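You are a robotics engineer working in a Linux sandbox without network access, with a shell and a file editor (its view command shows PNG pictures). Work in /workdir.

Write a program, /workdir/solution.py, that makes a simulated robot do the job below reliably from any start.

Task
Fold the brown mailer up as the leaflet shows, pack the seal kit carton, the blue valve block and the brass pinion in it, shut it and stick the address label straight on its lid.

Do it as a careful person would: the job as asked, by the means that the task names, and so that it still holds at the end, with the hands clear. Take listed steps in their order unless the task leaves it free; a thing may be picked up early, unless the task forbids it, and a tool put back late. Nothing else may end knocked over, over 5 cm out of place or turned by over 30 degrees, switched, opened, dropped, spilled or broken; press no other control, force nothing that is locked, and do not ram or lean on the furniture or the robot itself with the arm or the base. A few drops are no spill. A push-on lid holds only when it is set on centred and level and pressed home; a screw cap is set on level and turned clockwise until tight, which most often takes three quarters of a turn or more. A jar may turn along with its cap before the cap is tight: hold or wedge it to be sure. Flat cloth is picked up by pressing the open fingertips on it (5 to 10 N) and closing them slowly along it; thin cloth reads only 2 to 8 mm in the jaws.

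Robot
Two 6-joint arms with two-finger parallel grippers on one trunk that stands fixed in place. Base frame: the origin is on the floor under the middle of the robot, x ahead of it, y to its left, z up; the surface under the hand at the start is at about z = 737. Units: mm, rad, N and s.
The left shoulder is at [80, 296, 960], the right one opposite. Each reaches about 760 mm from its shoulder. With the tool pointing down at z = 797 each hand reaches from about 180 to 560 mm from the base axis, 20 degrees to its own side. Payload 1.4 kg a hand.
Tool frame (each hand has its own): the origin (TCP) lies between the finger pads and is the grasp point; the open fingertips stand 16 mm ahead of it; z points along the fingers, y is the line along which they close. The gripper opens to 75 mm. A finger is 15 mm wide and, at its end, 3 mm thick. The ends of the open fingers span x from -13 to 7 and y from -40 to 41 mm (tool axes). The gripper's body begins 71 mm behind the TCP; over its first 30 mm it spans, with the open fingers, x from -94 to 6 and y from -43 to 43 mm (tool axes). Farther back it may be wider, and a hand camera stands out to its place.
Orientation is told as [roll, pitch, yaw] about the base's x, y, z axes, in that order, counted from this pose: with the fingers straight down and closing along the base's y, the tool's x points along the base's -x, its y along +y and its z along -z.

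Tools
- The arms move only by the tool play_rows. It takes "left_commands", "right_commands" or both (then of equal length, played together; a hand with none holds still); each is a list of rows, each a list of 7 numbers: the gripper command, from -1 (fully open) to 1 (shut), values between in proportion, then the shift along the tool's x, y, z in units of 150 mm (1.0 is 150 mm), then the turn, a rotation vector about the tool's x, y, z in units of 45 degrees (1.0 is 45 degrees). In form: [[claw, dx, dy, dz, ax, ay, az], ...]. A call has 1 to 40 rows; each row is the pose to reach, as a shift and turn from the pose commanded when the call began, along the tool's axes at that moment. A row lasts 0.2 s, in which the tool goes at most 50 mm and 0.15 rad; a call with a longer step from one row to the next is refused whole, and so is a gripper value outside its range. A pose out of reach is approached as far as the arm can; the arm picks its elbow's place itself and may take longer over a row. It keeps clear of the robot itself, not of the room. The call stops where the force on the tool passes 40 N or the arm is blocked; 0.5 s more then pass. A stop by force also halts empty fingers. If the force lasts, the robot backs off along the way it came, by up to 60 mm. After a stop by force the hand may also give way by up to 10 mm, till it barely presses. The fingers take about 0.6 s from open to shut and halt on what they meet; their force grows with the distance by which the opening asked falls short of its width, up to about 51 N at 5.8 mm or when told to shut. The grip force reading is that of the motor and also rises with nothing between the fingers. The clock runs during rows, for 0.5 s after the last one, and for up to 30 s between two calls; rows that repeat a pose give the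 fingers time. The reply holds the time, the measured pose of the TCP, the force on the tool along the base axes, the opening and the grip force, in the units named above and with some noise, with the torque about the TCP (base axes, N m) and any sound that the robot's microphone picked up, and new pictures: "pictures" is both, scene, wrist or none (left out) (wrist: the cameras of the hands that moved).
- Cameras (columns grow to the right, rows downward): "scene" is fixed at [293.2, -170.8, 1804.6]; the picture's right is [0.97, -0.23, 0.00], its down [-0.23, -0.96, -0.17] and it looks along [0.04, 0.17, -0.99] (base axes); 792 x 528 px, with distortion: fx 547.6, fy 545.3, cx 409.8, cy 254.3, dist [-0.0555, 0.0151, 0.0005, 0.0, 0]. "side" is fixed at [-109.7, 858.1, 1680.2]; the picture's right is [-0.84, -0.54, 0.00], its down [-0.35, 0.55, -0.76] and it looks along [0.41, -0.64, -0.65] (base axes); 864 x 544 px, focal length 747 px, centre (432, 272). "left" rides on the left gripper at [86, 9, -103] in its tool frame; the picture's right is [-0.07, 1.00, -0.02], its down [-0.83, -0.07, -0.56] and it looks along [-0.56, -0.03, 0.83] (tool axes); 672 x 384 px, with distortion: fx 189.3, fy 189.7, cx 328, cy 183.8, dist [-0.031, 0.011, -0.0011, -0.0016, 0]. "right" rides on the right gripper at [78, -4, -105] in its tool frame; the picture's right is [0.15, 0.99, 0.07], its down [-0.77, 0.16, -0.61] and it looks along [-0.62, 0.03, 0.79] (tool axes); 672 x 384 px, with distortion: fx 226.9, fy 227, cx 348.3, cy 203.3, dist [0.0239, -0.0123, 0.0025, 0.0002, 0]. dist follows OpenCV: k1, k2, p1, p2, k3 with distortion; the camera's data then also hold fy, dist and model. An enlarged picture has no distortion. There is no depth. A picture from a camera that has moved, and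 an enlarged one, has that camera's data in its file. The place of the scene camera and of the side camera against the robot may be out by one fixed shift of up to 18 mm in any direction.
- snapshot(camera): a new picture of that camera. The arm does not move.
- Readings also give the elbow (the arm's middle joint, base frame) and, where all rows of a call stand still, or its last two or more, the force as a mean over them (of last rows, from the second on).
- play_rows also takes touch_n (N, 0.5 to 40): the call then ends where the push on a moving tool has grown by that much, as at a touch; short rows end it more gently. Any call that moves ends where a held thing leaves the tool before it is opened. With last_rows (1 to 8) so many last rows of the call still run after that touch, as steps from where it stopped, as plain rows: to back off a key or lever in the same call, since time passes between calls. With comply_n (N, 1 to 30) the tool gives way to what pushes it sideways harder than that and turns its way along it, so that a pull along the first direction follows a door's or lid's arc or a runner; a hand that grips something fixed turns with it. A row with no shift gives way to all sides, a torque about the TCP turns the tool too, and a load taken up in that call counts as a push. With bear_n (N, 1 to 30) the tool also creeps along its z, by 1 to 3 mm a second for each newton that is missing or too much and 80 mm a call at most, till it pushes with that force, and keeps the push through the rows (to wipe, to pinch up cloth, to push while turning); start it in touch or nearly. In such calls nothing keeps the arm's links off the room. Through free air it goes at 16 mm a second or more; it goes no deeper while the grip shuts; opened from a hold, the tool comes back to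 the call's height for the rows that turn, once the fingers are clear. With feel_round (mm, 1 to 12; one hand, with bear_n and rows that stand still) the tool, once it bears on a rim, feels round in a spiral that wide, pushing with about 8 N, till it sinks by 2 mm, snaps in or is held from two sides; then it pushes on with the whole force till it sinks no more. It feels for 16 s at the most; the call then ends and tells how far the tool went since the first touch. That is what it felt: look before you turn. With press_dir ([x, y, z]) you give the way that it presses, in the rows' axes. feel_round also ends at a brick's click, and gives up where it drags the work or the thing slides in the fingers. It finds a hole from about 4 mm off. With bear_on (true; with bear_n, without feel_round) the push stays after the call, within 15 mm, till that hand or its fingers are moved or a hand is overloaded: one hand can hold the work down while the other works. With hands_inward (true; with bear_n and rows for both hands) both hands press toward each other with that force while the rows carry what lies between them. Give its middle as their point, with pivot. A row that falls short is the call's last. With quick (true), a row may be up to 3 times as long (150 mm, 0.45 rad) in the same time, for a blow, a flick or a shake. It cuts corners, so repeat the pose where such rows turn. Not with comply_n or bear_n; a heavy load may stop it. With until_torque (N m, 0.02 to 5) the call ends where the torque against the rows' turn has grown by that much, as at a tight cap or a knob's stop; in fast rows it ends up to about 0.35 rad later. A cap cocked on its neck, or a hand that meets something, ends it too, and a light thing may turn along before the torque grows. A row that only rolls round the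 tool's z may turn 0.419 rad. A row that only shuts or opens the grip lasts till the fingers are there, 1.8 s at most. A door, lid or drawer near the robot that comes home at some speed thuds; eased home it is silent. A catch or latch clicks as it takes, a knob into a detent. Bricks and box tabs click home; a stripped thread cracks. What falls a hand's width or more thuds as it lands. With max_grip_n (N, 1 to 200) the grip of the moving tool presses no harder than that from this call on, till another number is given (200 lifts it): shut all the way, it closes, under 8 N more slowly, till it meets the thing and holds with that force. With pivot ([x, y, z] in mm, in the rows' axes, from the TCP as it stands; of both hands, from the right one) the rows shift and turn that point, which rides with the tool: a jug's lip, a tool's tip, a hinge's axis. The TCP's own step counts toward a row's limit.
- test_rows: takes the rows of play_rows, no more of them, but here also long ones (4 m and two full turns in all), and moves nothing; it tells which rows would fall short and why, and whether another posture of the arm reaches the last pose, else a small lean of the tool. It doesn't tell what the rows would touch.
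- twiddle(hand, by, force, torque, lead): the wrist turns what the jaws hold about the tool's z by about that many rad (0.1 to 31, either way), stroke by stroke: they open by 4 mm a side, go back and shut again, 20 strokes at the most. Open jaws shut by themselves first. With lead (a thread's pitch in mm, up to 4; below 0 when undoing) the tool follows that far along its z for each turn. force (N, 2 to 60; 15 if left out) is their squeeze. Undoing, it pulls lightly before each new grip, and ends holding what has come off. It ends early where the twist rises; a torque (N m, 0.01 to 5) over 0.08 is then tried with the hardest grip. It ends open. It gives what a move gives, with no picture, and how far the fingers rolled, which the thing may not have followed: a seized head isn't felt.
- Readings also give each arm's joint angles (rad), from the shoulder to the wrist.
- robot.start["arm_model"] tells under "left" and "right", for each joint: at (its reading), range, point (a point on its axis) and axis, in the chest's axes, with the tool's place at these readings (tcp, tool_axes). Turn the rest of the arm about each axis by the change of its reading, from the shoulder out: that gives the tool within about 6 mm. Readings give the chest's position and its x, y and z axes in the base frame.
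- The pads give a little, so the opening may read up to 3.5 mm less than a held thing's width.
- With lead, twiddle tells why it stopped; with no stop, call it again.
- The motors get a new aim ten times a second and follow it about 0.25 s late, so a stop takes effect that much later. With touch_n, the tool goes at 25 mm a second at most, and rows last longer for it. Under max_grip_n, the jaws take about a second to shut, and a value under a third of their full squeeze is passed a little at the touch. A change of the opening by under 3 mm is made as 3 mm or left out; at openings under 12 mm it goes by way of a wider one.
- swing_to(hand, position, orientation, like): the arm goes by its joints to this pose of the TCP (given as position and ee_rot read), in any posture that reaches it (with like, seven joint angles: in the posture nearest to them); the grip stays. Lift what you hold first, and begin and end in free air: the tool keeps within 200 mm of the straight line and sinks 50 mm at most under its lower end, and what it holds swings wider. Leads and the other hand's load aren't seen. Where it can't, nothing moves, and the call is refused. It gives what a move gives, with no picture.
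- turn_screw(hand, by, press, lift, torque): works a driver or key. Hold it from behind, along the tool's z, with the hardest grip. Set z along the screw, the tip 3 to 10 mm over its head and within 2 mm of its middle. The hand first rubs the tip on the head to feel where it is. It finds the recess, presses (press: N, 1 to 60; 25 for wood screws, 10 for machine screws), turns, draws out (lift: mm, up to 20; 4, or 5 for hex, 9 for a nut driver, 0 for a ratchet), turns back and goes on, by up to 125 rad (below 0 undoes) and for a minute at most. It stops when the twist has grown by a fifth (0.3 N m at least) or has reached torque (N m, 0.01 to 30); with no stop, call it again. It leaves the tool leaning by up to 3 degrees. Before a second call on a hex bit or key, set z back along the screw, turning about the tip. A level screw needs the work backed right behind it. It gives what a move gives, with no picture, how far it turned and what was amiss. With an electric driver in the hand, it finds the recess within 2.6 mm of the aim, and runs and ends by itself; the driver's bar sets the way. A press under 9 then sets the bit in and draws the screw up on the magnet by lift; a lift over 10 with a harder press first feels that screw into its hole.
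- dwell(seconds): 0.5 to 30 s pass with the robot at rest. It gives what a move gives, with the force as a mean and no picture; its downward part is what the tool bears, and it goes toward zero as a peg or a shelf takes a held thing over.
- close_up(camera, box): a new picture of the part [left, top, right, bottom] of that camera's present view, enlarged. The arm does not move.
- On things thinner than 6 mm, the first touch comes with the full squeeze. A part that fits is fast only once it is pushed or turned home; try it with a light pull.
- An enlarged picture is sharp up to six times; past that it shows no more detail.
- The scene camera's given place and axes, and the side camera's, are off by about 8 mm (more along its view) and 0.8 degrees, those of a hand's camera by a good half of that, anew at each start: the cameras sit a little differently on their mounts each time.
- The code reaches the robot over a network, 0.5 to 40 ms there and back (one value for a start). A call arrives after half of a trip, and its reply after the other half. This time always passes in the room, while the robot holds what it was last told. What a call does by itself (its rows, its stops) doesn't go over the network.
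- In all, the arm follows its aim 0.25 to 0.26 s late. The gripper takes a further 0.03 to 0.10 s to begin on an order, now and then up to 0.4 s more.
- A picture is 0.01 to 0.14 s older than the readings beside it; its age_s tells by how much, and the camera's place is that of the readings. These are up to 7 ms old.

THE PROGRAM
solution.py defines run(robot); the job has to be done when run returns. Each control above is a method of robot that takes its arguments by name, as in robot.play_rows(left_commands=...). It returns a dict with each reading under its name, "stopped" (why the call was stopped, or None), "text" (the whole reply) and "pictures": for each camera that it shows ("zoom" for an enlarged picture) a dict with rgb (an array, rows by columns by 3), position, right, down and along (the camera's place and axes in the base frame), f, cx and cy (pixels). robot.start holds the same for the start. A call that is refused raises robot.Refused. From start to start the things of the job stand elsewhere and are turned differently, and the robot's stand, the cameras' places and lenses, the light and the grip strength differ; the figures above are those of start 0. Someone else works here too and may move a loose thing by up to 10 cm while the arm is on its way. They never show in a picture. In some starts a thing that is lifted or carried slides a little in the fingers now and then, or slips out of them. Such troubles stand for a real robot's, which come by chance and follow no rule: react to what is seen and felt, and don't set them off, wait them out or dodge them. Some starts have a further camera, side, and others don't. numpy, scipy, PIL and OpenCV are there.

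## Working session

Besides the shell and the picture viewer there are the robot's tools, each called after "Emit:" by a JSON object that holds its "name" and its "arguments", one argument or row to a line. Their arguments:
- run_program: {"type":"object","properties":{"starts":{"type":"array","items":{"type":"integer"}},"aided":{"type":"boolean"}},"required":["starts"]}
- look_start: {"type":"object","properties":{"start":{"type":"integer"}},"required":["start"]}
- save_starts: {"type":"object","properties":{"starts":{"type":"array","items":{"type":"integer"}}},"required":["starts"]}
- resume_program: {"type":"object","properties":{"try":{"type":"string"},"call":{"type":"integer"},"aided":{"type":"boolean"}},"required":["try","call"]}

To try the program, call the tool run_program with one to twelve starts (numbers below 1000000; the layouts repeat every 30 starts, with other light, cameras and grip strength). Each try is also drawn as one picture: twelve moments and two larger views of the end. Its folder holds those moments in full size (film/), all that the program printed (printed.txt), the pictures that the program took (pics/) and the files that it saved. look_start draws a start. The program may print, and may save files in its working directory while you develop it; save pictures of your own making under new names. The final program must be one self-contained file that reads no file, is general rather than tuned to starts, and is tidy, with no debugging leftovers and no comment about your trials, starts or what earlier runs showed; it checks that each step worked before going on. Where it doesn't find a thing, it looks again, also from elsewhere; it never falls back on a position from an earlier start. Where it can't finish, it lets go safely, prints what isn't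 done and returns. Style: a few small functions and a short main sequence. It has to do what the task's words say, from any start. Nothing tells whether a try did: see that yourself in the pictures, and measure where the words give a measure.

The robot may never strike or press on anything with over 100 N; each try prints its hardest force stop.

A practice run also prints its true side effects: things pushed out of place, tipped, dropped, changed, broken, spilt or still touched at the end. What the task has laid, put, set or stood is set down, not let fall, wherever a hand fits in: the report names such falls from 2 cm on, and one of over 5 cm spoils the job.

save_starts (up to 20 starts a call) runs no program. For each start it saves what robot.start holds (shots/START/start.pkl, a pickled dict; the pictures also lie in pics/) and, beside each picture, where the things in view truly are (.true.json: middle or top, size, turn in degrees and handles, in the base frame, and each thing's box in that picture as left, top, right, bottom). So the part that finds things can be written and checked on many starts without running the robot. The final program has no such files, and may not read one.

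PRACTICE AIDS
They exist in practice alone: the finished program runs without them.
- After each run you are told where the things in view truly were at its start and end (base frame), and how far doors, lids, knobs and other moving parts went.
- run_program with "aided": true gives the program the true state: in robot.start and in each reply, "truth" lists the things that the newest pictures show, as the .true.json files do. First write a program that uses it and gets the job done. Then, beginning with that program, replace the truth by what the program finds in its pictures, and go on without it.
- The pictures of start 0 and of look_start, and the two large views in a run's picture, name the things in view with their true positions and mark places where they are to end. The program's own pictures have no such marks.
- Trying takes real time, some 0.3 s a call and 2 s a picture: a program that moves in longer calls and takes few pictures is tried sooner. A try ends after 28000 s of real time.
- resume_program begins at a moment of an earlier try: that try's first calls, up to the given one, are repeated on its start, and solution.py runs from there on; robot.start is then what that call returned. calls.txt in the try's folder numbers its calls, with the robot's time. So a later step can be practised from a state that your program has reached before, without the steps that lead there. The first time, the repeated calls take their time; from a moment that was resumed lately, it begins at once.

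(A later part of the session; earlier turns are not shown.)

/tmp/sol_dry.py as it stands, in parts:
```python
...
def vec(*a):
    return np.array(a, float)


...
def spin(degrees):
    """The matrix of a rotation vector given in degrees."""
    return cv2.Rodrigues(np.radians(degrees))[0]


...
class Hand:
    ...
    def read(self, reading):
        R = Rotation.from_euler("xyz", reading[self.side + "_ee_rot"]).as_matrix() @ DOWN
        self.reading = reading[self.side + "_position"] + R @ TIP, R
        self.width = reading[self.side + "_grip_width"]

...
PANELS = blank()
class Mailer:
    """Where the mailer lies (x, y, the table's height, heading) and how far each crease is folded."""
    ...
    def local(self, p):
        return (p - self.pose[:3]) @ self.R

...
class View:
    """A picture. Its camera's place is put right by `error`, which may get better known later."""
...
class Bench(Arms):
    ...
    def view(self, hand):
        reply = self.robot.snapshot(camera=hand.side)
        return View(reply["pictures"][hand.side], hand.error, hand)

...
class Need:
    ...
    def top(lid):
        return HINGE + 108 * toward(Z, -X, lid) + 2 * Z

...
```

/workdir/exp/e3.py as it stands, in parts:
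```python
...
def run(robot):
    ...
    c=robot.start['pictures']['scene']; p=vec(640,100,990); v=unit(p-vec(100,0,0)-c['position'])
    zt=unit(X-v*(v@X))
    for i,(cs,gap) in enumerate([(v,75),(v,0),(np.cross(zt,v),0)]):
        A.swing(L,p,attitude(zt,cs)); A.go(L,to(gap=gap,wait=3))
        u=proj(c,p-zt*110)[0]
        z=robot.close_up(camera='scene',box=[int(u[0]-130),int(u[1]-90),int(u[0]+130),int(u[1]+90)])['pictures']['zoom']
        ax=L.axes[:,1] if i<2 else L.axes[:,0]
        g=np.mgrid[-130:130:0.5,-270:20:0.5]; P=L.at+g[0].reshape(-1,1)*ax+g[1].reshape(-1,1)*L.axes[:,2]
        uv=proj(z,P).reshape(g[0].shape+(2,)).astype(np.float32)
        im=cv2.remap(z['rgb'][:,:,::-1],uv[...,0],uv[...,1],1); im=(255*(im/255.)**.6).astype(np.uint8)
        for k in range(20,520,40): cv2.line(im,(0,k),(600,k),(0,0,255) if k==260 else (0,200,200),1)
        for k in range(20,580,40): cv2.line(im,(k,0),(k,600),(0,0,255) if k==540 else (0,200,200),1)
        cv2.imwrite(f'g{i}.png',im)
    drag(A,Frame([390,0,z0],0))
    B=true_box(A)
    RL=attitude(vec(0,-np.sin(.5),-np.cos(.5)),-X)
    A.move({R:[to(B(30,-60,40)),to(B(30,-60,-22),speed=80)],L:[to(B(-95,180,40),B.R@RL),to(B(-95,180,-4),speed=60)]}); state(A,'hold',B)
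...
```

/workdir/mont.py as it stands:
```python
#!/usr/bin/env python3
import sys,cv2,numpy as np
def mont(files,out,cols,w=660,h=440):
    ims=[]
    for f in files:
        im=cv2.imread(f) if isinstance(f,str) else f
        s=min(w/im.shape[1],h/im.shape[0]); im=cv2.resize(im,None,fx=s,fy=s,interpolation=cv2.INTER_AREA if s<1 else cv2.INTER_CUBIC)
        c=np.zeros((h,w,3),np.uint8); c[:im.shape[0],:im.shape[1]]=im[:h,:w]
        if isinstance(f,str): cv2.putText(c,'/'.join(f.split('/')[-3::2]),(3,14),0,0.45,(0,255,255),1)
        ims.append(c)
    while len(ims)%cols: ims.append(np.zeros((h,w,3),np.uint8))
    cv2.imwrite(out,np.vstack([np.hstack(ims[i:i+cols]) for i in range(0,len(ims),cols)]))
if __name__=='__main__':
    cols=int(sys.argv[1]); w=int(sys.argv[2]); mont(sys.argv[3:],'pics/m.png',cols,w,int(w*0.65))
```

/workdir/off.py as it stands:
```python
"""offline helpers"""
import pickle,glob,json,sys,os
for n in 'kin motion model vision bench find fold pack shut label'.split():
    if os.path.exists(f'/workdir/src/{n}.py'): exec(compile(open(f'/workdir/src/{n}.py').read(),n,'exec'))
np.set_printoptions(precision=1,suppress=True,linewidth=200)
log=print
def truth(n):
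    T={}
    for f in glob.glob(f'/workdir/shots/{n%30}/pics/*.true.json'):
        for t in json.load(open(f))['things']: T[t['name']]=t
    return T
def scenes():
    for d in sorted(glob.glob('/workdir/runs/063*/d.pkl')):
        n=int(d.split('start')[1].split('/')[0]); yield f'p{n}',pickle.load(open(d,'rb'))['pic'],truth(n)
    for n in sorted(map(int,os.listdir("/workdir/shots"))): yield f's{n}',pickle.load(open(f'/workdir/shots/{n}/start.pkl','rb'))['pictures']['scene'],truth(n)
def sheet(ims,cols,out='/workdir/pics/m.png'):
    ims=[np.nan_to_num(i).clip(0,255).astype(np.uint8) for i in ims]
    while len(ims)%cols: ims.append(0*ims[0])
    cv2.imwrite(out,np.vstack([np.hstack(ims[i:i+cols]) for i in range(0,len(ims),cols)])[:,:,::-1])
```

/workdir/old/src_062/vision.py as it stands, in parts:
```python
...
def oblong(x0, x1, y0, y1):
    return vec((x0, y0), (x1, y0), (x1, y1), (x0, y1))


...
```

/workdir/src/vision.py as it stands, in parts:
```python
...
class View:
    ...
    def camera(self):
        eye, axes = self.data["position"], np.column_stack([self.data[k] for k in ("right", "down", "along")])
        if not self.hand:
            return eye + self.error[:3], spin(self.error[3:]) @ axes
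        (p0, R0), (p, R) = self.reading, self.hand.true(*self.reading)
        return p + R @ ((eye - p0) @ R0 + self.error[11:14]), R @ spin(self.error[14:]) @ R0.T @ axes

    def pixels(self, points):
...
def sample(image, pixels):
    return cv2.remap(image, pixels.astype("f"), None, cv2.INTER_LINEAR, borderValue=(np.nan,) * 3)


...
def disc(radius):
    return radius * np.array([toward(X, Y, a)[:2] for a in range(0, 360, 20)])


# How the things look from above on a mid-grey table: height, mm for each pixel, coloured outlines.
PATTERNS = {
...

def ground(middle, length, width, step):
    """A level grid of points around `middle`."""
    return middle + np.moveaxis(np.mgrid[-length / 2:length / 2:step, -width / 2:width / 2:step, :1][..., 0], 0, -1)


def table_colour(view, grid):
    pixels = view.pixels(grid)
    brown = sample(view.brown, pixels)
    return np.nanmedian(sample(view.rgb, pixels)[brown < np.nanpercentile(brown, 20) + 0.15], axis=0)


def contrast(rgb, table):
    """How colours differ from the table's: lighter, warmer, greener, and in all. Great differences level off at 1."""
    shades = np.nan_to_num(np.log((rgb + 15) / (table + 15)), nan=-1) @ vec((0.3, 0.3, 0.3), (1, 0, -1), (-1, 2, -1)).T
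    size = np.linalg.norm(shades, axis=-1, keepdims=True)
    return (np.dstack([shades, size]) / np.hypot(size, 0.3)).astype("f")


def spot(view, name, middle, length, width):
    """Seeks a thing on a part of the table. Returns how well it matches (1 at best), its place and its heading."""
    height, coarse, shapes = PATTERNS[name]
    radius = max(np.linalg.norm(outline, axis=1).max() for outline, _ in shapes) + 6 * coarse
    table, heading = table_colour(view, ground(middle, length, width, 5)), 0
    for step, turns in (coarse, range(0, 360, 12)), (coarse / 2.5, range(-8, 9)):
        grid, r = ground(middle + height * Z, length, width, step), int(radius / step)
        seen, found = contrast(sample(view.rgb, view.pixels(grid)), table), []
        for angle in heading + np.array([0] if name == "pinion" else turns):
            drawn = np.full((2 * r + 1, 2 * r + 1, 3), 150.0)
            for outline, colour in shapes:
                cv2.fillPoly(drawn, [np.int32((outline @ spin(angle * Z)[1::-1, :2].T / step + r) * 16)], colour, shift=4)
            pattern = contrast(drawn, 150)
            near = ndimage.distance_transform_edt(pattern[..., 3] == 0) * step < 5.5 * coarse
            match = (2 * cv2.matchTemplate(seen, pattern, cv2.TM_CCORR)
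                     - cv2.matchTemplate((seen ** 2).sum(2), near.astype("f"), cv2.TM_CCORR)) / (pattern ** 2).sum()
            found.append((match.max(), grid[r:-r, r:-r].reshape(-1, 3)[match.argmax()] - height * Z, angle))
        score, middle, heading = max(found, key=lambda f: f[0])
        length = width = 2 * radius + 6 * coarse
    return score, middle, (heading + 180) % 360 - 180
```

```bash
cd /workdir && for s in 1 3; do echo "#### $s"; cut -c1-170 runs/065_start$s/log.txt | awk '!seen[$0]++' | sed -e '/== earL/,/== rollL/{/EXC\|exc\|hold\|loc k\(1[0-9]\|[0-9]\) /!d}' | head -$([ $s = 1 ] && echo 75 || echo 62); done; echo '#### 18'; cut -c1-200 runs/065_start18/log.txt
```

```text
#### 1
== survey call 0
  mailer 0.89 n1 [381. -67.] 13 err [-19.5   8.7] -1
  cal 4533 13 [398.  -75.2 739.   13.5] [-3.   0.8  3.5 -0.5] [ 25.4 -13.5   6.9   0.3   0.4   0.2] [-1.9  0.1  0.4 -1.4  3.4  0.4] [-0.2  0.4  1.   3.1  1.   0.2]
  label 0.50 n1 [ 400. -447.] 6 err [2.1 1.5] 3
  label 1.00 n0 [ 399. -446.] 4 err [1.9 1.9] 0
  carton 0.47 n4 [631. 217.] 160 err [-6.7 -6.5] 4
  block 0.72 n1 [574. 174.] 170 err [-1.2 -1. ] -0
  pinion 0.79 n1 [430. 216.] 0 err [-0.2 -1. ] -14
[survey done] 43 l=(-243,694,220 e -0,-3,1 w75 F0.0,-0.2,0.6 N2) r=(-497,-364,222 e 2,4,-1 w75 F0.0,0.1,-0.8 N5) box=401,-76,737,14,0
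== setup call 47
plan 7 [370.  20. 739. -10.] [13.5 13.3 18.7 18.7 14.3 17.4 10.6]
plan 5 [420.   0. 739.   0.] [21.6 36.  42.1 35.4 12.8]
plan 1 [430.   0. 739.  15.] [7.1]
  pinion 0.27 n-1 [430. 214.] 0 err [-0.7 -3. ] -14
  pinion 0.26 n-1 [430. 214.] 0 err [-1.2 -3. ] -14
  pinion 0.30 n-1 [430. 214.] 0 err [-1.2 -2. ] -14
  pinion 0.80 n1 [430. 216.] 0 err [-0.2 -1. ] -14
  pinion 0.28 n-1 [430. 214.] 0 err [-1.2 -2. ] -14
  pinion 0.28 n-1 [430. 214.] 0 err [-0.7 -3. ] -14
  pinion 0.26 n-1 [430. 212.] 0 err [-1.2 -4. ] -14
  pinion 0.26 n-1 [430. 212.] 0 err [-0.7 -4. ] -14
  pinion 0.26 n-1 [430. 214.] 0 err [-0.7 -3. ] -14
  pinion 0.25 n-1 [430. 214.] 0 err [-0.2 -3. ] -14
  pinion 0.28 n-1 [428. 214.] 0 err [-2.2 -3. ] -14
  pinion 0.28 n-1 [430. 214.] 0 err [-1.2 -3. ] -14
[setup done] 120 l=(-244,691,218 e 1,-0,3 w75 F0.1,0.1,2.1 N3) r=(-496,-361,220 e 1,1,1 w75 F0.1,-0.1,0.5 N2)
== layout call 107
  loc k14 n455 [398. -75.  13.] err [ 0.2  0.1 -0. ]
[drag] 129 l=(62,223,-0 e 2,10,0 w0 F0.5,1.4,-3.5 N6) r=(-54,-33,-4 e 1,8,4 w0 F-0.4,1.4,-1.8 N3) box=384,-20,737,3,0 pinion=119,283,8,157,0
  loc k15 n442 [381. -19.   3.] err [-0.1  0.2  0.3]
[drag] 144 l=(31,175,-0 e 6,4,0 w0 F0.4,0.7,-3.5 N4) r=(-28,-98,-1 e -17,5,1 w0 F-1.6,1.5,-3.6 N6) box=375,1,737,-2,0 pinion=91,244,8,162,0
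  loc k16 n433 [372.   2.  -3.] err [ 0.3 -0.7 -0.1]
[drag] 158 l=(23,156,-0 e 10,2,0 w0 F0.7,0.5,-3.6 N4) r=(-9,-122,-1 e -15,5,1 w0 F-1.5,1.6,-3.8 N5) box=371,12,737,-5,0 pinion=86,232,8,164,0
  loc k17 n433 [369.  13.  -6.] err [ 0.1 -0.2 -0.1]
  cal 4074 15 [370.5  11.8 738.3  -5.5] [-0.5 -0.2  2.8 -0.5] [ 23.4 -14.1   4.3   0.3   0.3   0.2] [-2.   0.3  0.1 -1.6  3.4  0.4] [-0.4  0.5  0.5  3.5  1.   0.1]
[layout done] 189 l=(-419,494,221 e -1,-3,1 w75 F-0.1,0.1,2.0 N2) r=(-316,-587,222 e -0,2,-0 w75 F0.1,0.2,0.9 N6)
== front call 168
  loc k19 n442 [371.  12.  -6.] err [ 0.  0. -0.]
[drag] 200 l=(16,148,-1 e 12,4,1 w0 F0.9,0.6,-3.6 N8) r=(1,-131,-0 e -13,4,0 w0 F-1.4,1.5,-4.0 N5) box=370,17,737,-7,0 pinion=84,226,8,166,0
  loc k20 n440 [370.  16.  -7.] err [ 0.2 -0.5  0.4]
[hold] 211 l=(-432,476,221 e 1,-2,0 w0 F0.1,-0.1,-0.1 N3) r=(-29,-73,1 e 4,3,2 w60 F1.3,0.8,-17.7 N16)
[edge] 216 l=(-95,137,4 e -0,5,-2 w51 F0.3,-6.1,-3.5 N9) r=(-28,-70,2 e 3,-0,1 w60 F1.2,5.0,-17.2 N16)
[lift] 218 l=(-92,97,45 e -3,25,-3 w50 F0.2,0.3,1.1 N3)
[rel] 219 l=(-98,165,49 e -2,0,1 w50 F-0.1,0.2,0.6 N4) r=(-28,-73,1 e 3,3,2 w60 F1.3,0.7,-17.7 N17)
[pinch] 223 l=(-111,137,22 e 1,-1,2 w0 F-0.2,0.1,0.5 N2)
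[up] 226 l=(-91,133,47 e -1,0,-1 w0 F-0.5,-0.2,-0.1 N3)
[flat] 233 l=(-113,159,0 e 1,-3,3 w0 F0.0,-0.2,-1.8 N2)
[front done] 239 l=(-40,231,171 e -0,-1,-1 w0 F0.1,-0.5,-0.5 N2) r=(-43,-230,169 e 3,0,1 w60 F-0.1,-0.2,0.9 N5)
== bend call 192
  loc k21 n422 [369.  16.  -7.] err [-0.8 -0.5 -0.2] F=5
[hold] 243 r=(20,15,-5 e 5,5,8 w0 F1.3,0.6,-16.4 N18)
[edge] 248 l=(-109,57,1 e -1,-2,-2 w51 F6.7,-0.2,-4.2 N13) r=(16,14,-6 e 9,6,9 w0 F-3.0,0.3,-16.5 N14)
[lift] 249 l=(-46,51,66 e -29,4,-5 w50 F0.1,0.1,-0.3 N7)
[80] 250 l=(-31,56,71 e -35,7,-15 w20 F-0.3,-0.0,0.8 N1) r=(19,15,-5 e 6,5,8 w0 F-1.3,0.4,-16.6 N17)
[95] 251 l=(-7,57,77 e -45,6,-20 w20 F0.2,-0.0,-0.4 N5)
[110] 252 l=(6,62,70 e -44,1,-16 w20 F-0.1,0.0,-0.2 N5) r=(17,14,-6 e 8,6,9 w0 F-2.5,0.1,-16.4 N15)
[125] 253 l=(6,65,55 e -32,-2,-8 w20 F-0.2,-0.1,-0.3 N7) r=(19,15,-5 e 6,5,8 w0 F-1.8,0.5,-16.7 N16)
[140] 254 l=(1,68,38 e -17,-5,0 w20 F-0.2,-0.2,-0.1 N5)
[152] 254 l=(-4,69,24 e -6,-6,4 w20 F-0.1,0.0,0.3 N7)
[over] 258 l=(-11,65,25 e 1,-2,4 w20 F-0.3,0.6,2.0 N2) r=(21,14,-5 e 4,6,8 w0 F1.1,0.8,-16.8 N17)
[bend done] 265 l=(-41,232,170 e 1,-2,-0 w20 F0.4,-0.7,-0.6 N2) r=(-42,-229,169 e 2,-1,1 w0 F0.4,-0.6,1.0 N4)
[hold] 271 r=(-101,-106,18 e 29,46,29 w0 F0.5,0.3,-2.7 N4)
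[hold] 296 l=(-109,89,21 e 37,-29,25 w0 F-0.1,-0.1,-2.6 N1)
[hold] 319 l=(28,58,1 e 2,-3,2 w60 F-0.8,-1.1,-17.3 N17)
[hold] 342 r=(28,-57,-0 e 2,2,3 w60 F1.1,0.6,-16.9 N16)
  loc k26 n370 [370.  16.  -7.] err [-0.3 -0.3  0.4] F=82 LFE=85 LBE=83 RFE=85 RBE=84
[pinch] 366 l=(106,106,40 e -1,-0,-1 w2 F-0.2,-0.3,-6.1 N7) box=370,20,738,-7,0 pinion=80,225,8,166,0 LBE=88
[36] 368 l=(74,105,54 e 0,1,1 w2 F0.8,0.1,-6.2 N8) BW=35
[pinch] 373 r=(75,-103,53 e -0,-3,2 w2 F0.5,-0.4,-5.2 N5) RBE=86
[87] 380 l=(-38,229,171 e -2,1,-1 w30 F-0.7,-0.4,0.5 N3) r=(27,-104,40 e 4,-2,1 w2 F2.7,0.0,-6.7 N8) BW=84
[tip] 380 r=(26,-108,40 e 4,-3,2 w2 F1.4,0.4,-6.7 N9) box=371,19,747,-8,5 RFE=5 ROW=5
[edge] 384 l=(0,227,9 e -0,7,-4 w50 F0.3,-6.0,-3.9 N8) box=371,17,747,-7,5 pinion=82,225,8,167,0 LOW=-6 LWT=-2
[lift] 386 l=(-5,199,81 e 5,6,2 w50 F0.4,-3.2,0.5 N9) r=(29,-110,40 e 2,-0,1 w2 F0.6,3.4,-5.9 N6) box=371,10,747,-6,5 BW=86 LBE=82 LIW=10 LOW=13 LWT=10 RBE=89
[tip] 387 l=(-5,193,83 e 5,13,0 w50 F0.3,-1.9,0.3 N3) r=(29,-109,40 e 2,2,2 w2 F0.4,-0.3,-5.4 N5) box=371,10,739,-6,1 LOW=24 ROW=1
[level] 392 l=(9,58,76 e 1,0,2 w0 F-0.5,-0.4,-1.4 N3) box=370,10,737,-6,0 LBE=90 LOW=90 LWT=84
#### 3
== survey call 0
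  mailer 0.81 n1 [417.  -8.] -13 err [22.7 -4.1] 0
  cal 4239 13 [393.1  -1.9 735.9 -13. ] [-0.9  2.1  4.4  0. ] [-13.4  -5.3 -21.2   0.3   0.2   0.3] [-0.2  0.5  0.6  1.1  0.1  2.5] [-0.1  0.   0.4 -1.7  0.6  0.2]
  label 0.53 n1 [ 453. -436.] 0 err [-0.9  1.6] 1
  label 1.00 n0 [ 453. -436.] -1 err [-1.2  2.2] -0
  carton 0.70 n1 [383. 300.] 128 err [ 0.2 -2.4] -2
  block 0.86 n1 [490. 299.] 68 err [ 2.2 -3. ] 1
  pinion 0.78 n1 [560. 246.] 0 err [ 0.5 -2.6] -35
[survey done] 26 l=(-494,433,222 e -10,7,2 w75 F0.5,-0.0,0.4 N2) r=(-267,-619,221 e 5,6,4 w75 F0.1,0.2,1.6 N4) box=394,-4,733,-13,0
== setup call 38
plan 7 [380.   20.  735.9 -10. ] [18.5 13.4 18.6 18.6 14.3 13.5 10.2]
plan 5 [420.    0.  735.9   0. ] [21.6 34.5 41.9 36.1 12.8]
plan 1 [430.    0.  735.9  15. ] [7.9]
  carton 0.21 n-1 [344. 303.] -55 err [-38.7   1.2] -5
  carton 0.21 n-1 [345. 304.] -56 err [-37.7   1.7] -6
  carton 0.23 n-1 [344. 304.] -55 err [-38.7   2.2] -5
  carton 0.20 n-1 [384. 300.] 133 err [ 0.8 -1.8] 3
  carton 0.69 n1 [383. 300.] 128 err [ 0.2 -2.4] -2
  carton 0.20 n-1 [384. 301.] 132 err [ 0.8 -0.8] 2
  carton 0.21 n-1 [344. 304.] -55 err [-38.7   2.2] -5
  carton 0.21 n-1 [345. 303.] -55 err [-38.2   0.7] -5
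  carton 0.22 n-1 [344. 303.] -55 err [-38.7   1.2] -5
  carton 0.22 n-1 [344. 304.] -55 err [-38.7   2.2] -5
[setup done] 116 l=(-504,440,221 e -1,0,3 w75 F-0.1,0.2,2.1 N2) r=(-262,-613,224 e 0,0,0 w75 F-0.0,0.1,0.2 N2)
== layout call 98
  loc k14 n452 [393.  -2. -13.] err [ 0.   0.1 -0. ]
  cal 4402 15 [395.   -2.6 731.3 -13. ] [ 1.   1.4 -0.2 -0. ] [-13.8  -5.7 -27.4   0.3   0.    0.3] [-0.2  0.6  0.5  0.8 -0.1  2.5] [-0.2  0.5  0.4 -2.2  0.7  0.3]
[layout done] 141 l=(-508,443,228 e 0,-3,1 w75 F0.1,-0.0,1.1 N1) r=(-263,-616,226 e -1,3,3 w75 F0.2,-0.1,1.2 N4)
== front call 132
  loc k16 n455 [395.  -3. -13.] err [0.1 0.1 0. ]
[hold] 149 l=(-507,441,228 e 0,-1,0 w75 F-0.0,-0.1,0.1 N1) r=(-26,-75,3 e 1,5,-0 w60 F-0.0,1.0,-20.1 N19)
[edge] 154 l=(-93,138,6 e -2,4,-4 w50 F0.1,-6.3,-5.0 N8) r=(-26,-72,4 e 1,2,-1 w60 F0.1,4.9,-19.6 N19)
[lift] 155 l=(-93,127,40 e -2,-4,3 w50 F-0.4,-6.5,-0.4 N7) LFE=33
[rel] 156 l=(-99,165,49 e -1,-0,1 w50 F-0.2,0.1,1.1 N6) r=(-27,-74,3 e 2,4,0 w60 F0.0,0.9,-19.9 N21) LFE=11
[pinch] 161 l=(-110,135,25 e -0,0,-1 w2 F0.1,0.2,-0.7 N1) LFE=35
[up] 164 l=(-91,132,47 e -0,0,-1 w2 F-0.7,0.6,0.4 N6) FW=29 LFE=42
[flat] 171 l=(-111,157,3 e -1,-1,0 w0 F-0.1,-0.0,-3.9 N4) FW=1 LFE=0
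[front done] 177 l=(-42,229,171 e 2,1,-1 w0 F-0.3,0.1,0.2 N5) r=(-42,-231,166 e 2,1,4 w60 F-0.2,-0.9,2.9 N3) FW=7 LFE=8
== bend call 147
  loc k17 n460 [395.  -2. -13.] err [-0.9 -0.8 -0.2] F=9
[hold] 181 r=(24,15,-2 e 1,5,5 w0 F-0.4,0.4,-17.4 N20)
[edge] 186 l=(-110,56,4 e -1,-1,-4 w51 F7.8,-1.0,-6.7 N13) r=(20,13,-3 e 5,7,6 w0 F-4.8,0.3,-17.2 N18)
[lift] 188 l=(-79,56,56 e 4,-1,6 w51 F4.7,0.5,-0.7 N5) FW=56
[80] 189 l=(-60,56,63 e -6,7,-6 w20 F4.0,0.3,-1.0 N4) FW=85
[95] 190 l=(-42,56,62 e -10,7,-5 w20 F4.4,1.2,0.2 N9) FW=103
[110] 190 l=(-33,56,60 e -6,7,-6 w20 F6.0,0.6,-3.2 N11) FW=112 LOW=-2
EXC Failed('stopped in row 1 (right hand): the force on the tool passed its limit at 40 N (the readings are from after the stop); the commanded pose is now the measured o
[exc] 191 l=(-31,55,58 e 0,0,0 w20 F0.0,0.0,0.0 N4) r=(26,20,4 e 0,0,0 w0 F0.0,0.0,0.0 N4) box=413,-9,733,-15,0 FW=95 LOW=0

#### 18
== survey call 0
  mailer 0.90 n1 [ 460. -144.] 76 err [-11.1  15.9] 0
  cal 4363 13 [ 470.2 -157.8  739.5   76.4] [-0.8  2.2  2.   0.4] [ 11.2 -19.7  -5.2   0.3   0.1   0.3] [-0.9  0.2  0.9  1.3  2.3 -0.9] [ 0.3  0.1  0.5 -2.6 -0.4  2.5]
  label 0.56 n1 [ 444. -498.] -39 err [-1.  1.] 3
  label 1.00 n0 [ 444. -497.] -42 err [-0.9  2.4] -0
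  carton 0.70 n1 [480. 260.] 50 err [-0.5 -1.2] 1
  block 0.79 n1 [342. 196.] 164 err [ 0.1 -1.2] 1
  pinion 0.74 n1 [586. 262.] 0 err [ 1.4 -3.1] 21
[survey done] 26 l=(558,610,217 e 10,11,3 w75 F-0.0,-0.2,0.4 N1) r=(-490,372,213 e 8,-5,7 w75 F-0.3,-0.2,2.8 N3) box=471,-160,739,76,0
== setup call 38
plan 7 [370.   20.  739.5 -10. ] [13.5 13.3 18.7 18.7 14.3 17.3 10.8]
plan 5 [420.    0.  739.5   0. ] [21.6 36.3 42.4 35.3 12.8]
plan 1 [430.    0.  739.5  15. ] [7.]
  block 0.81 n-1 [345. 195.] 162 err [ 3.7 -2. ] -1
[grip] 54 l=(314,204,3 e -0,1,-1 w31 F0.0,0.1,-0.7 N2) r=(-482,368,219 e -0,-1,2 w75 F-0.1,-0.1,1.6 N1)
aside block [420.  400.  739.5] 15.524110996754258
[down] 60 l=(530,178,4 e 0,1,-3 w31 F-0.1,-0.0,-1.6 N2) block=531,186,8,-60,0
  carton 0.38 n-1 [480. 257.] 48 err [ 0.1 -4.1] -1
[grip] 70 l=(406,87,4 e 0,1,-2 w45 F0.3,-0.4,-1.0 N0) carton=411,90,8,-28,0
aside carton [510.  400.  739.5] 12.528807709151511
[down] 74 l=(552,90,6 e -1,2,-5 w45 F0.5,-1.3,-2.8 N2) carton=556,93,8,-63,0
[setup done] 78 l=(551,95,107 e 0,-3,4 w54 F-0.5,0.5,1.3 N5)
== layout call 54
  loc k4 n428 [ 470. -158.   76.] err [-0.1  0.  -0. ]
[drag] 90 l=(248,44,3 e 19,1,-3 w0 F2.2,-1.0,-5.0 N7) r=(37,215,-1 e -2,8,1 w0 F-0.2,2.5,-0.8 N3) box=415,-66,739,29,0
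  loc k5 n29 [366.  20.  -7.] err [-47.6  83.9 -36.3]
  cal 1289 15 [372.   -0.1 729.4  -3.2] [-43.   65.9  -8.1 -32.2] [ 13.5 -20.2  -5.3   0.3  -0.1   0.3] [-0.9 -0.   1.   2.1  3.1 -0.6] [-0.2 -0.1  0.4 -1.2  0.7  6.1]
[layout done] 122 l=(-410,515,230 e 8,3,1 w75 F0.1,-0.1,1.6 N1) r=(-331,-555,231 e -10,-5,0 w75 F-0.0,-0.2,1.9 N4)
== front call 97
  loc k7 n34 [369.  -2.  -3.] err [-2.8 -2.1  0.3]
[drag] 134 l=(15,146,9 e 27,30,-9 w0 F3.7,4.7,-7.2 N11) r=(2,-122,13 e -25,23,-13 w0 F-3.2,4.8,-12.1 N15) box=410,-54,739,28,0
  loc k8 n34 [365.  23.  -7.] err [-9.3  9.8 -2.5]
[drag] 148 l=(13,139,9 e 23,-6,-9 w0 F2.3,-1.3,-8.8 N12) r=(12,-140,13 e -9,-6,-13 w0 F-0.5,0.0,-11.3 N12)
  loc k9 n34 [365.  23.  -7.] err [-9.5  9.4 -2.4]
[drag] 162 l=(13,140,9 e 24,-6,-9 w0 F2.2,-1.2,-8.6 N11) r=(11,-140,13 e -7,-5,-13 w0 F-0.4,0.2,-11.4 N12)
  loc k10 n32 [366.  23.  -7.] err [-8.8  9.6 -2.4]
[hold] 173 l=(-424,473,230 e 1,-2,1 w0 F0.1,-0.1,0.4 N1) r=(-26,-73,13 e 1,3,-10 w60 F2.1,4.5,-28.9 N29)
[edge] 178 l=(-92,147,14 e -3,-5,-12 w51 F1.3,-12.1,-16.7 N21) r=(-26,-71,15 e 1,1,-12 w60 F2.4,9.2,-29.8 N30)
[lift] 180 l=(-89,102,49 e -6,24,-3 w50 F-0.2,0.1,1.2 N6)
[rel] 181 l=(-100,163,50 e 0,2,-0 w50 F-0.0,0.2,0.5 N5) r=(-27,-74,12 e 2,4,-9 w60 F2.1,4.2,-28.6 N28)
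EXC Failed('stopped in row 13 (left hand): the force on the tool passed its limit at 40 N (the readings are from after the stop); the commanded pose is now the measured one') ['carry_out:1329', 'raise
[exc] 184 l=(-105,157,23 e 0,0,0 w24 F0.0,0.0,0.0 N1) r=(-25,-68,17 e 0,0,0 w60 F0.0,0.0,0.0 N1) box=410,-52,739,28,0
```

```bash
cd /workdir && cat runs/065_start18/printed.txt; ls runs/065_start18 | tr '\n' ' '; cat >> off.py <<'E'
def kept(f):
    d=pickle.load(open(f,'rb')); vs=[]
    for data,side,reading in d['views']:
        h=None
        if side:
            h=object.__new__(Hand); h.side=side; h.sign=1 if side=='left' else -1; h.error=d['err'][side]; h.reading=reading
        vs.append(View(data,h.error if h else d['se'],h))
    b=object.__new__(Mailer); b.__dict__.update(d['box'][1]); d['box']=b; d['views']=vs
    return d
def gauged(d,name):
    t=d['truth'][name]; T,E=Mailer(*d['gauge'][0]),Mailer(*d['gauge'][1]); return E(T.local(np.array(t['centre']))),t['yaw']+E.pose[3]-T.pose[3]
E
cat > t.py <<'E'
from off import *
ims=[]
for f in '0/k02 0/k27 0/k29 0/k33 1/k02 3/k02 18/k02 18/k03'.split():
    d=kept(f'runs/065_start{f}.pkl'); v=d['views'][0]; ims.append(v.data['rgb'])
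sheet(ims,2)
E
python3 t.py
```

```text
calls.txt ck_front.pkl ck_layout.pkl ck_setup.pkl ck_survey.pkl film film.png k01.pkl k02.pkl k03.pkl k04.pkl k05.pkl k06.pkl k07.pkl k08.pkl k09.pkl k10.pkl log.txt pics printed.txt s01.jpg s02.jpg s03.jpg s04.jpg s05.jpg s06.jpg s07.jpg s08.jpg solution.py 
```

View /workdir/pics/m.png

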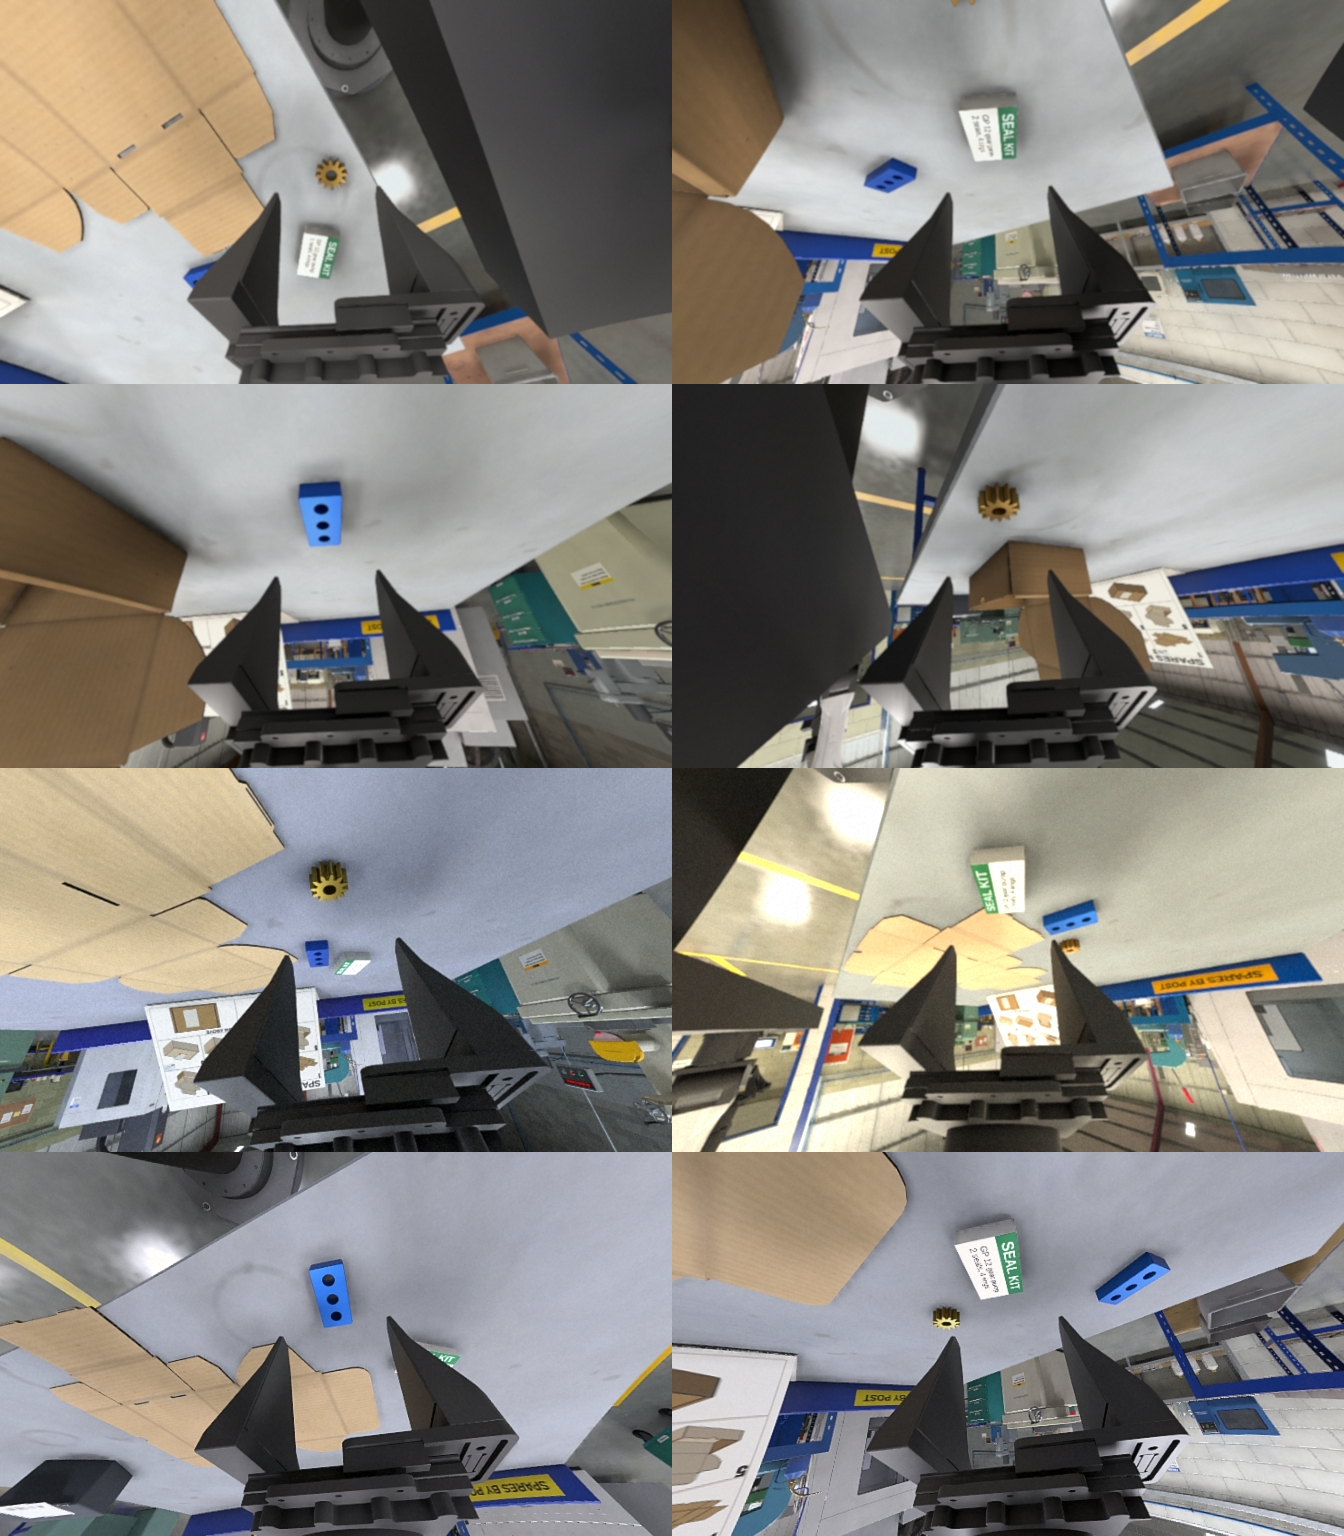

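```bash
cd /workdir && python3 - <<'E'
s=open('src/vision.py').read()
a=s.index('# How the things look from above'); b=s.index('def ground(')
s=s[:a]+'''# How the things look on a mid-grey table: height, mm for each pixel, colour of the sides, coloured outlines of the top.
PATTERNS = {
    "mailer": (3, 8, None, [(panel[3], (190, 155, 110)) for panel in PANELS.values()]),
    "label": (75, 4, None, [(oblong(-24, 94, -60, 60), (70, 70, 70)), (oblong(-48, 48, -32, 32), (185, 185, 182))]),
    "carton": (16, 2.5, (105, 103, 98), [(oblong(-35, 35, -23, 23), (190, 190, 185)), (oblong(-35, 35, 6, 23), (85, 150, 105))]),
    "block": (16, 2.5, (20, 55, 125), [(oblong(-33, 33, -16, 16), (30, 85, 170))]),
    "pinion": (16, 2.5, (85, 72, 50), [(disc(17), (130, 110, 75))])}


'''+s[b:]
a=s.index('def spot(')
s=s[:a]+'''def spot(view, name, middle, length, width):
    """Seeks a thing on a part of the table. Returns how well it matches (1 at best), its place and its heading."""
    (height, coarse, sides, top), heading = PATTERNS[name], 0
    for step, turns in (coarse, range(0, 360, 12)), (coarse / 2.5, range(-8, 9)):
        slant = view.camera()[0] - middle
        foot = slant[:2] / slant[2] * height * bool(sides)
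        layers = [(top[0][0], sides, k * foot) for k in (1, 0.5) if sides] + [(*shape, 0) for shape in top]
        r = int((max(np.linalg.norm(outline, axis=1).max() for outline, _ in top) + 6 * coarse) / step)
        grid, found = ground(middle + height * Z, length + 2 * r * step, width + 2 * r * step, step), []
        seen = contrast(sample(view.rgb, view.pixels(grid)), table_colour(view, grid[::2, ::2]))
        for angle in heading + np.array([0] if name == "pinion" else turns):
            drawn = np.full((2 * r + 1, 2 * r + 1, 3), 150.0)
            for outline, colour, shift in layers:
                corners = (outline @ spin(angle * Z)[:2, :2].T + shift) / step + r
                cv2.fillPoly(drawn, [np.int32(corners[:, ::-1] * 16)], colour, shift=4)
            pattern = contrast(drawn, 150)
            near = ndimage.distance_transform_edt(pattern[..., 3] == 0) * step < 5.5 * coarse
            match = (2 * cv2.matchTemplate(seen, pattern, cv2.TM_CCORR)
                     - cv2.matchTemplate((seen ** 2).sum(2), near.astype("f"), cv2.TM_CCORR)) / (pattern ** 2).sum()
            found.append((match.max(), grid[r:-r, r:-r].reshape(-1, 3)[match.argmax()] - height * Z, angle))
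        score, middle, heading = max(found, key=lambda f: f[0])
        length = width = 6 * coarse
    return score, middle, (heading + 180) % 360 - 180
'''
s=s.replace('np.nanpercentile(brown, 20) + 0.15','np.nanpercentile(brown, 30) + 0.15')
open('src/vision.py','w').write(s)
E
cat > t.py <<'E'
from off import *
N=dict(mailer='brown mailer', label='address label', carton='seal kit carton', block='blue valve block', pinion='brass pinion')
for f in '0/k02:pinion 0/k27:carton 0/k29:block 0/k33:pinion 1/k02:pinion 3/k02:carton 18/k02:block 18/k03:carton'.split():
    f,n=f.split(':'); d=kept(f'runs/065_start{f}.pkl'); v=d['views'][0]; p,h=gauged(d,N[n])
    s,q,a=spot(v,n,d['parts'][n][0],40,40); print(f,n,round(s,2),(q-p)[:2],round((a-h+45)%90-45),d['truth'][N[n]]['size'])
E
python3 t.py; cat > t2.py <<'E'
from off import *
N=dict(mailer='brown mailer', label='address label', carton='seal kit carton', block='blue valve block', pinion='brass pinion')
R={n:[] for n in N}
for i,(tag,pic,T) in enumerate(scenes()):
    if i%2!=int(sys.argv[1]): continue
    v=View(pic,np.zeros(6)); z=T['brown mailer']['centre'][2]-1.5; E={}
    for n in N:
        if N[n] not in T: continue
        s,q,a=spot(v,n,vec(450,50,z),*( (600,800) if n=='mailer' else (700,1300))); E[n]=(q-T[N[n]]['centre'])[:2]; R[n].append((round(s,2),tag,round(np.linalg.norm(E[n]-E['mailer']))))
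for n in N: print(n,sorted(R[n])[:5],sorted(R[n],key=lambda r:-r[2])[:3])
E
(python3 t2.py 0 > /tmp/a & python3 t2.py 1 > /tmp/b; wait; cat /tmp/a /tmp/b | sed 's/np.float32//g')
```

```text
0/k02 pinion 0.81 [-4.1 -4.5] 30 [35.0, 35.0, 16.0]
0/k27 carton 0.7 [-3.9  0. ] 0 [71.0, 46.0, 17.0]
0/k29 block 0.74 [ 1.3 -1. ] 2 [71.0, 34.0, 16.0]
0/k33 pinion 0.87 [-4.6  2.5] 30 [35.0, 35.0, 16.0]
1/k02 pinion 0.75 [-3.2 -2.5] -14 [33.0, 33.0, 16.0]
3/k02 carton 0.39 [-1.8  1.6] 2 [66.0, 42.0, 16.0]
18/k02 block 0.81 [ 3.1 -1.7] 0 [65.0, 32.0, 15.0]
18/k03 carton 0.71 [ 0.  -4.2] 0 [71.0, 45.0, 15.0]
mailer [((0.36), 's79', 0), ((0.37), 's36', 0), ((0.4), 's32', 0), ((0.42), 's6', 0), ((0.43), 's16', 0)] [((0.93), 'p30', 0), ((0.82), 'p32', 0), ((0.91), 'p34', 0)]
label [((0.24), 's20', 138), ((0.3), 's36', 16), ((0.34), 's52', 140), ((0.35), 's16', 1008), ((0.38), 's14', 22)] [((0.35), 's16', 1008), ((0.43), 's28', 683), ((0.34), 's52', 140)]
carton [((0.04), 's32', 763), ((0.05), 's30', 684), ((0.06), 's36', 816), ((0.08), 's0', 675), ((0.08), 's10', 732)] [((0.09), 's54', 1053), ((0.06), 's36', 816), ((0.1), 's42', 816)]
block [((0.11), 's42', 767), ((0.11), 's79', 178), ((0.14), 's30', 309), ((0.17), 's8', 12), ((0.25), 's32', 745)] [((0.11), 's42', 767), ((0.25), 's32', 745), ((0.14), 's30', 309)]
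pinion [((0.03), 's54', 462), ((0.05), 's38', 583), ((0.09), 's28', 166), ((0.11), 's8', 71), ((0.17), 's46', 1091)] [((0.2), 's16', 1095), ((0.17), 's46', 1091), ((0.05), 's38', 583)]
mailer [((0.32), 's49', 0), ((0.33), 's19', 0), ((0.33), 's59', 0), ((0.38), 's47', 0), ((0.39), 's17', 0)] [((0.91), 'p31', 0), ((0.88), 'p33', 0), ((0.85), 'p35', 0)]
label [((0.27), 's19', 811), ((0.28), 's21', 403), ((0.33), 's53', 8), ((0.34), 's55', 138), ((0.35), 's37', 27)] [((0.27), 's19', 811), ((0.28), 's21', 403), ((0.34), 's55', 138)]
carton [((0.06), 's23', 907), ((0.06), 's49', 874), ((0.07), 's37', 633), ((0.09), 's25', 806), ((0.09), 's59', 844)] [((0.06), 's23', 907), ((0.06), 's49', 874), ((0.09), 's59', 844)]
block [((0.05), 's49', 742), ((0.18), 's45', 16), ((0.22), 's7', 895), ((0.24), 's19', 789), ((0.26), 's25', 31)] [((0.22), 's7', 895), ((0.24), 's19', 789), ((0.05), 's49', 742)]
pinion [((0.06), 's11', 469), ((0.06), 's23', 433), ((0.07), 's25', 592), ((0.07), 's35', 1037), ((0.08), 's17', 281)] [((0.14), 's21', 1157), ((0.07), 's35', 1037), ((0.35), 'p41', 697)]
```

```bash
cd /workdir && sed -i 's/if i%2!=int(sys.argv\[1\]): continue/if tag[0]!="p" or i%2!=int(sys.argv[1]): continue/' t2.py && (python3 t2.py 0 > /tmp/a & python3 t2.py 1 > /tmp/b; wait; cat /tmp/a /tmp/b | sed 's/np.float32//g; s/[()'"'"',]//g'); ./mont.py 2 700 runs/065_start3/s0[4-9].jpg runs/065_start0/s1[0-2].jpg; ls runs/065_start3/s*.jpg
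```

```text
mailer [0.79 p36 0 0.82 p32 0 0.82 p38 0 0.82 p40 0 0.91 p34 0] [0.93 p30 0 0.82 p32 0 0.91 p34 0]
label [0.48 p34 5 0.49 p36 12 0.52 p32 10 0.6 p40 8 0.63 p30 4] [0.49 p36 12 0.52 p32 10 0.6 p40 8]
carton [0.58 p32 9 0.59 p36 8 0.63 p34 6 0.65 p30 7 0.71 p38 3] [0.58 p32 9 0.59 p36 8 0.65 p30 7]
block [0.71 p30 7 0.72 p38 7 0.78 p40 3 0.8 p34 3 0.83 p32 11] [0.83 p32 11 0.71 p30 7 0.72 p38 7]
pinion [0.51 p38 3 0.61 p40 2 0.68 p32 9 0.69 p30 4 0.75 p34 4] [0.68 p32 9 0.76 p36 6 0.69 p30 4]
mailer [0.79 p41 0 0.82 p39 0 0.85 p35 0 0.88 p33 0 0.91 p31 0] [0.91 p31 0 0.88 p33 0 0.85 p35 0]
label [0.45 p31 2 0.47 p37 3 0.58 p39 8 0.58 p41 15 0.6 p33 8] [0.58 p41 15 0.6 p33 8 0.6 p35 8]
carton [0.45 p31 1 0.47 p35 19 0.64 p37 3 0.68 p33 8 0.68 p41 7] [0.47 p35 19 0.68 p33 8 0.68 p41 7]
block [0.72 p41 14 0.76 p31 1 0.76 p35 13 0.79 p39 3 0.85 p33 5] [0.72 p41 14 0.76 p35 13 0.85 p33 5]
pinion [0.35 p41 697 0.4 p35 10 0.77 p39 0 0.78 p37 1 0.81 p31 2] [0.35 p41 697 0.4 p35 10 0.81 p33 5]
runs/065_start3/s01.jpg
runs/065_start3/s02.jpg
runs/065_start3/s03.jpg
runs/065_start3/s04.jpg
runs/065_start3/s05.jpg
runs/065_start3/s06.jpg
```

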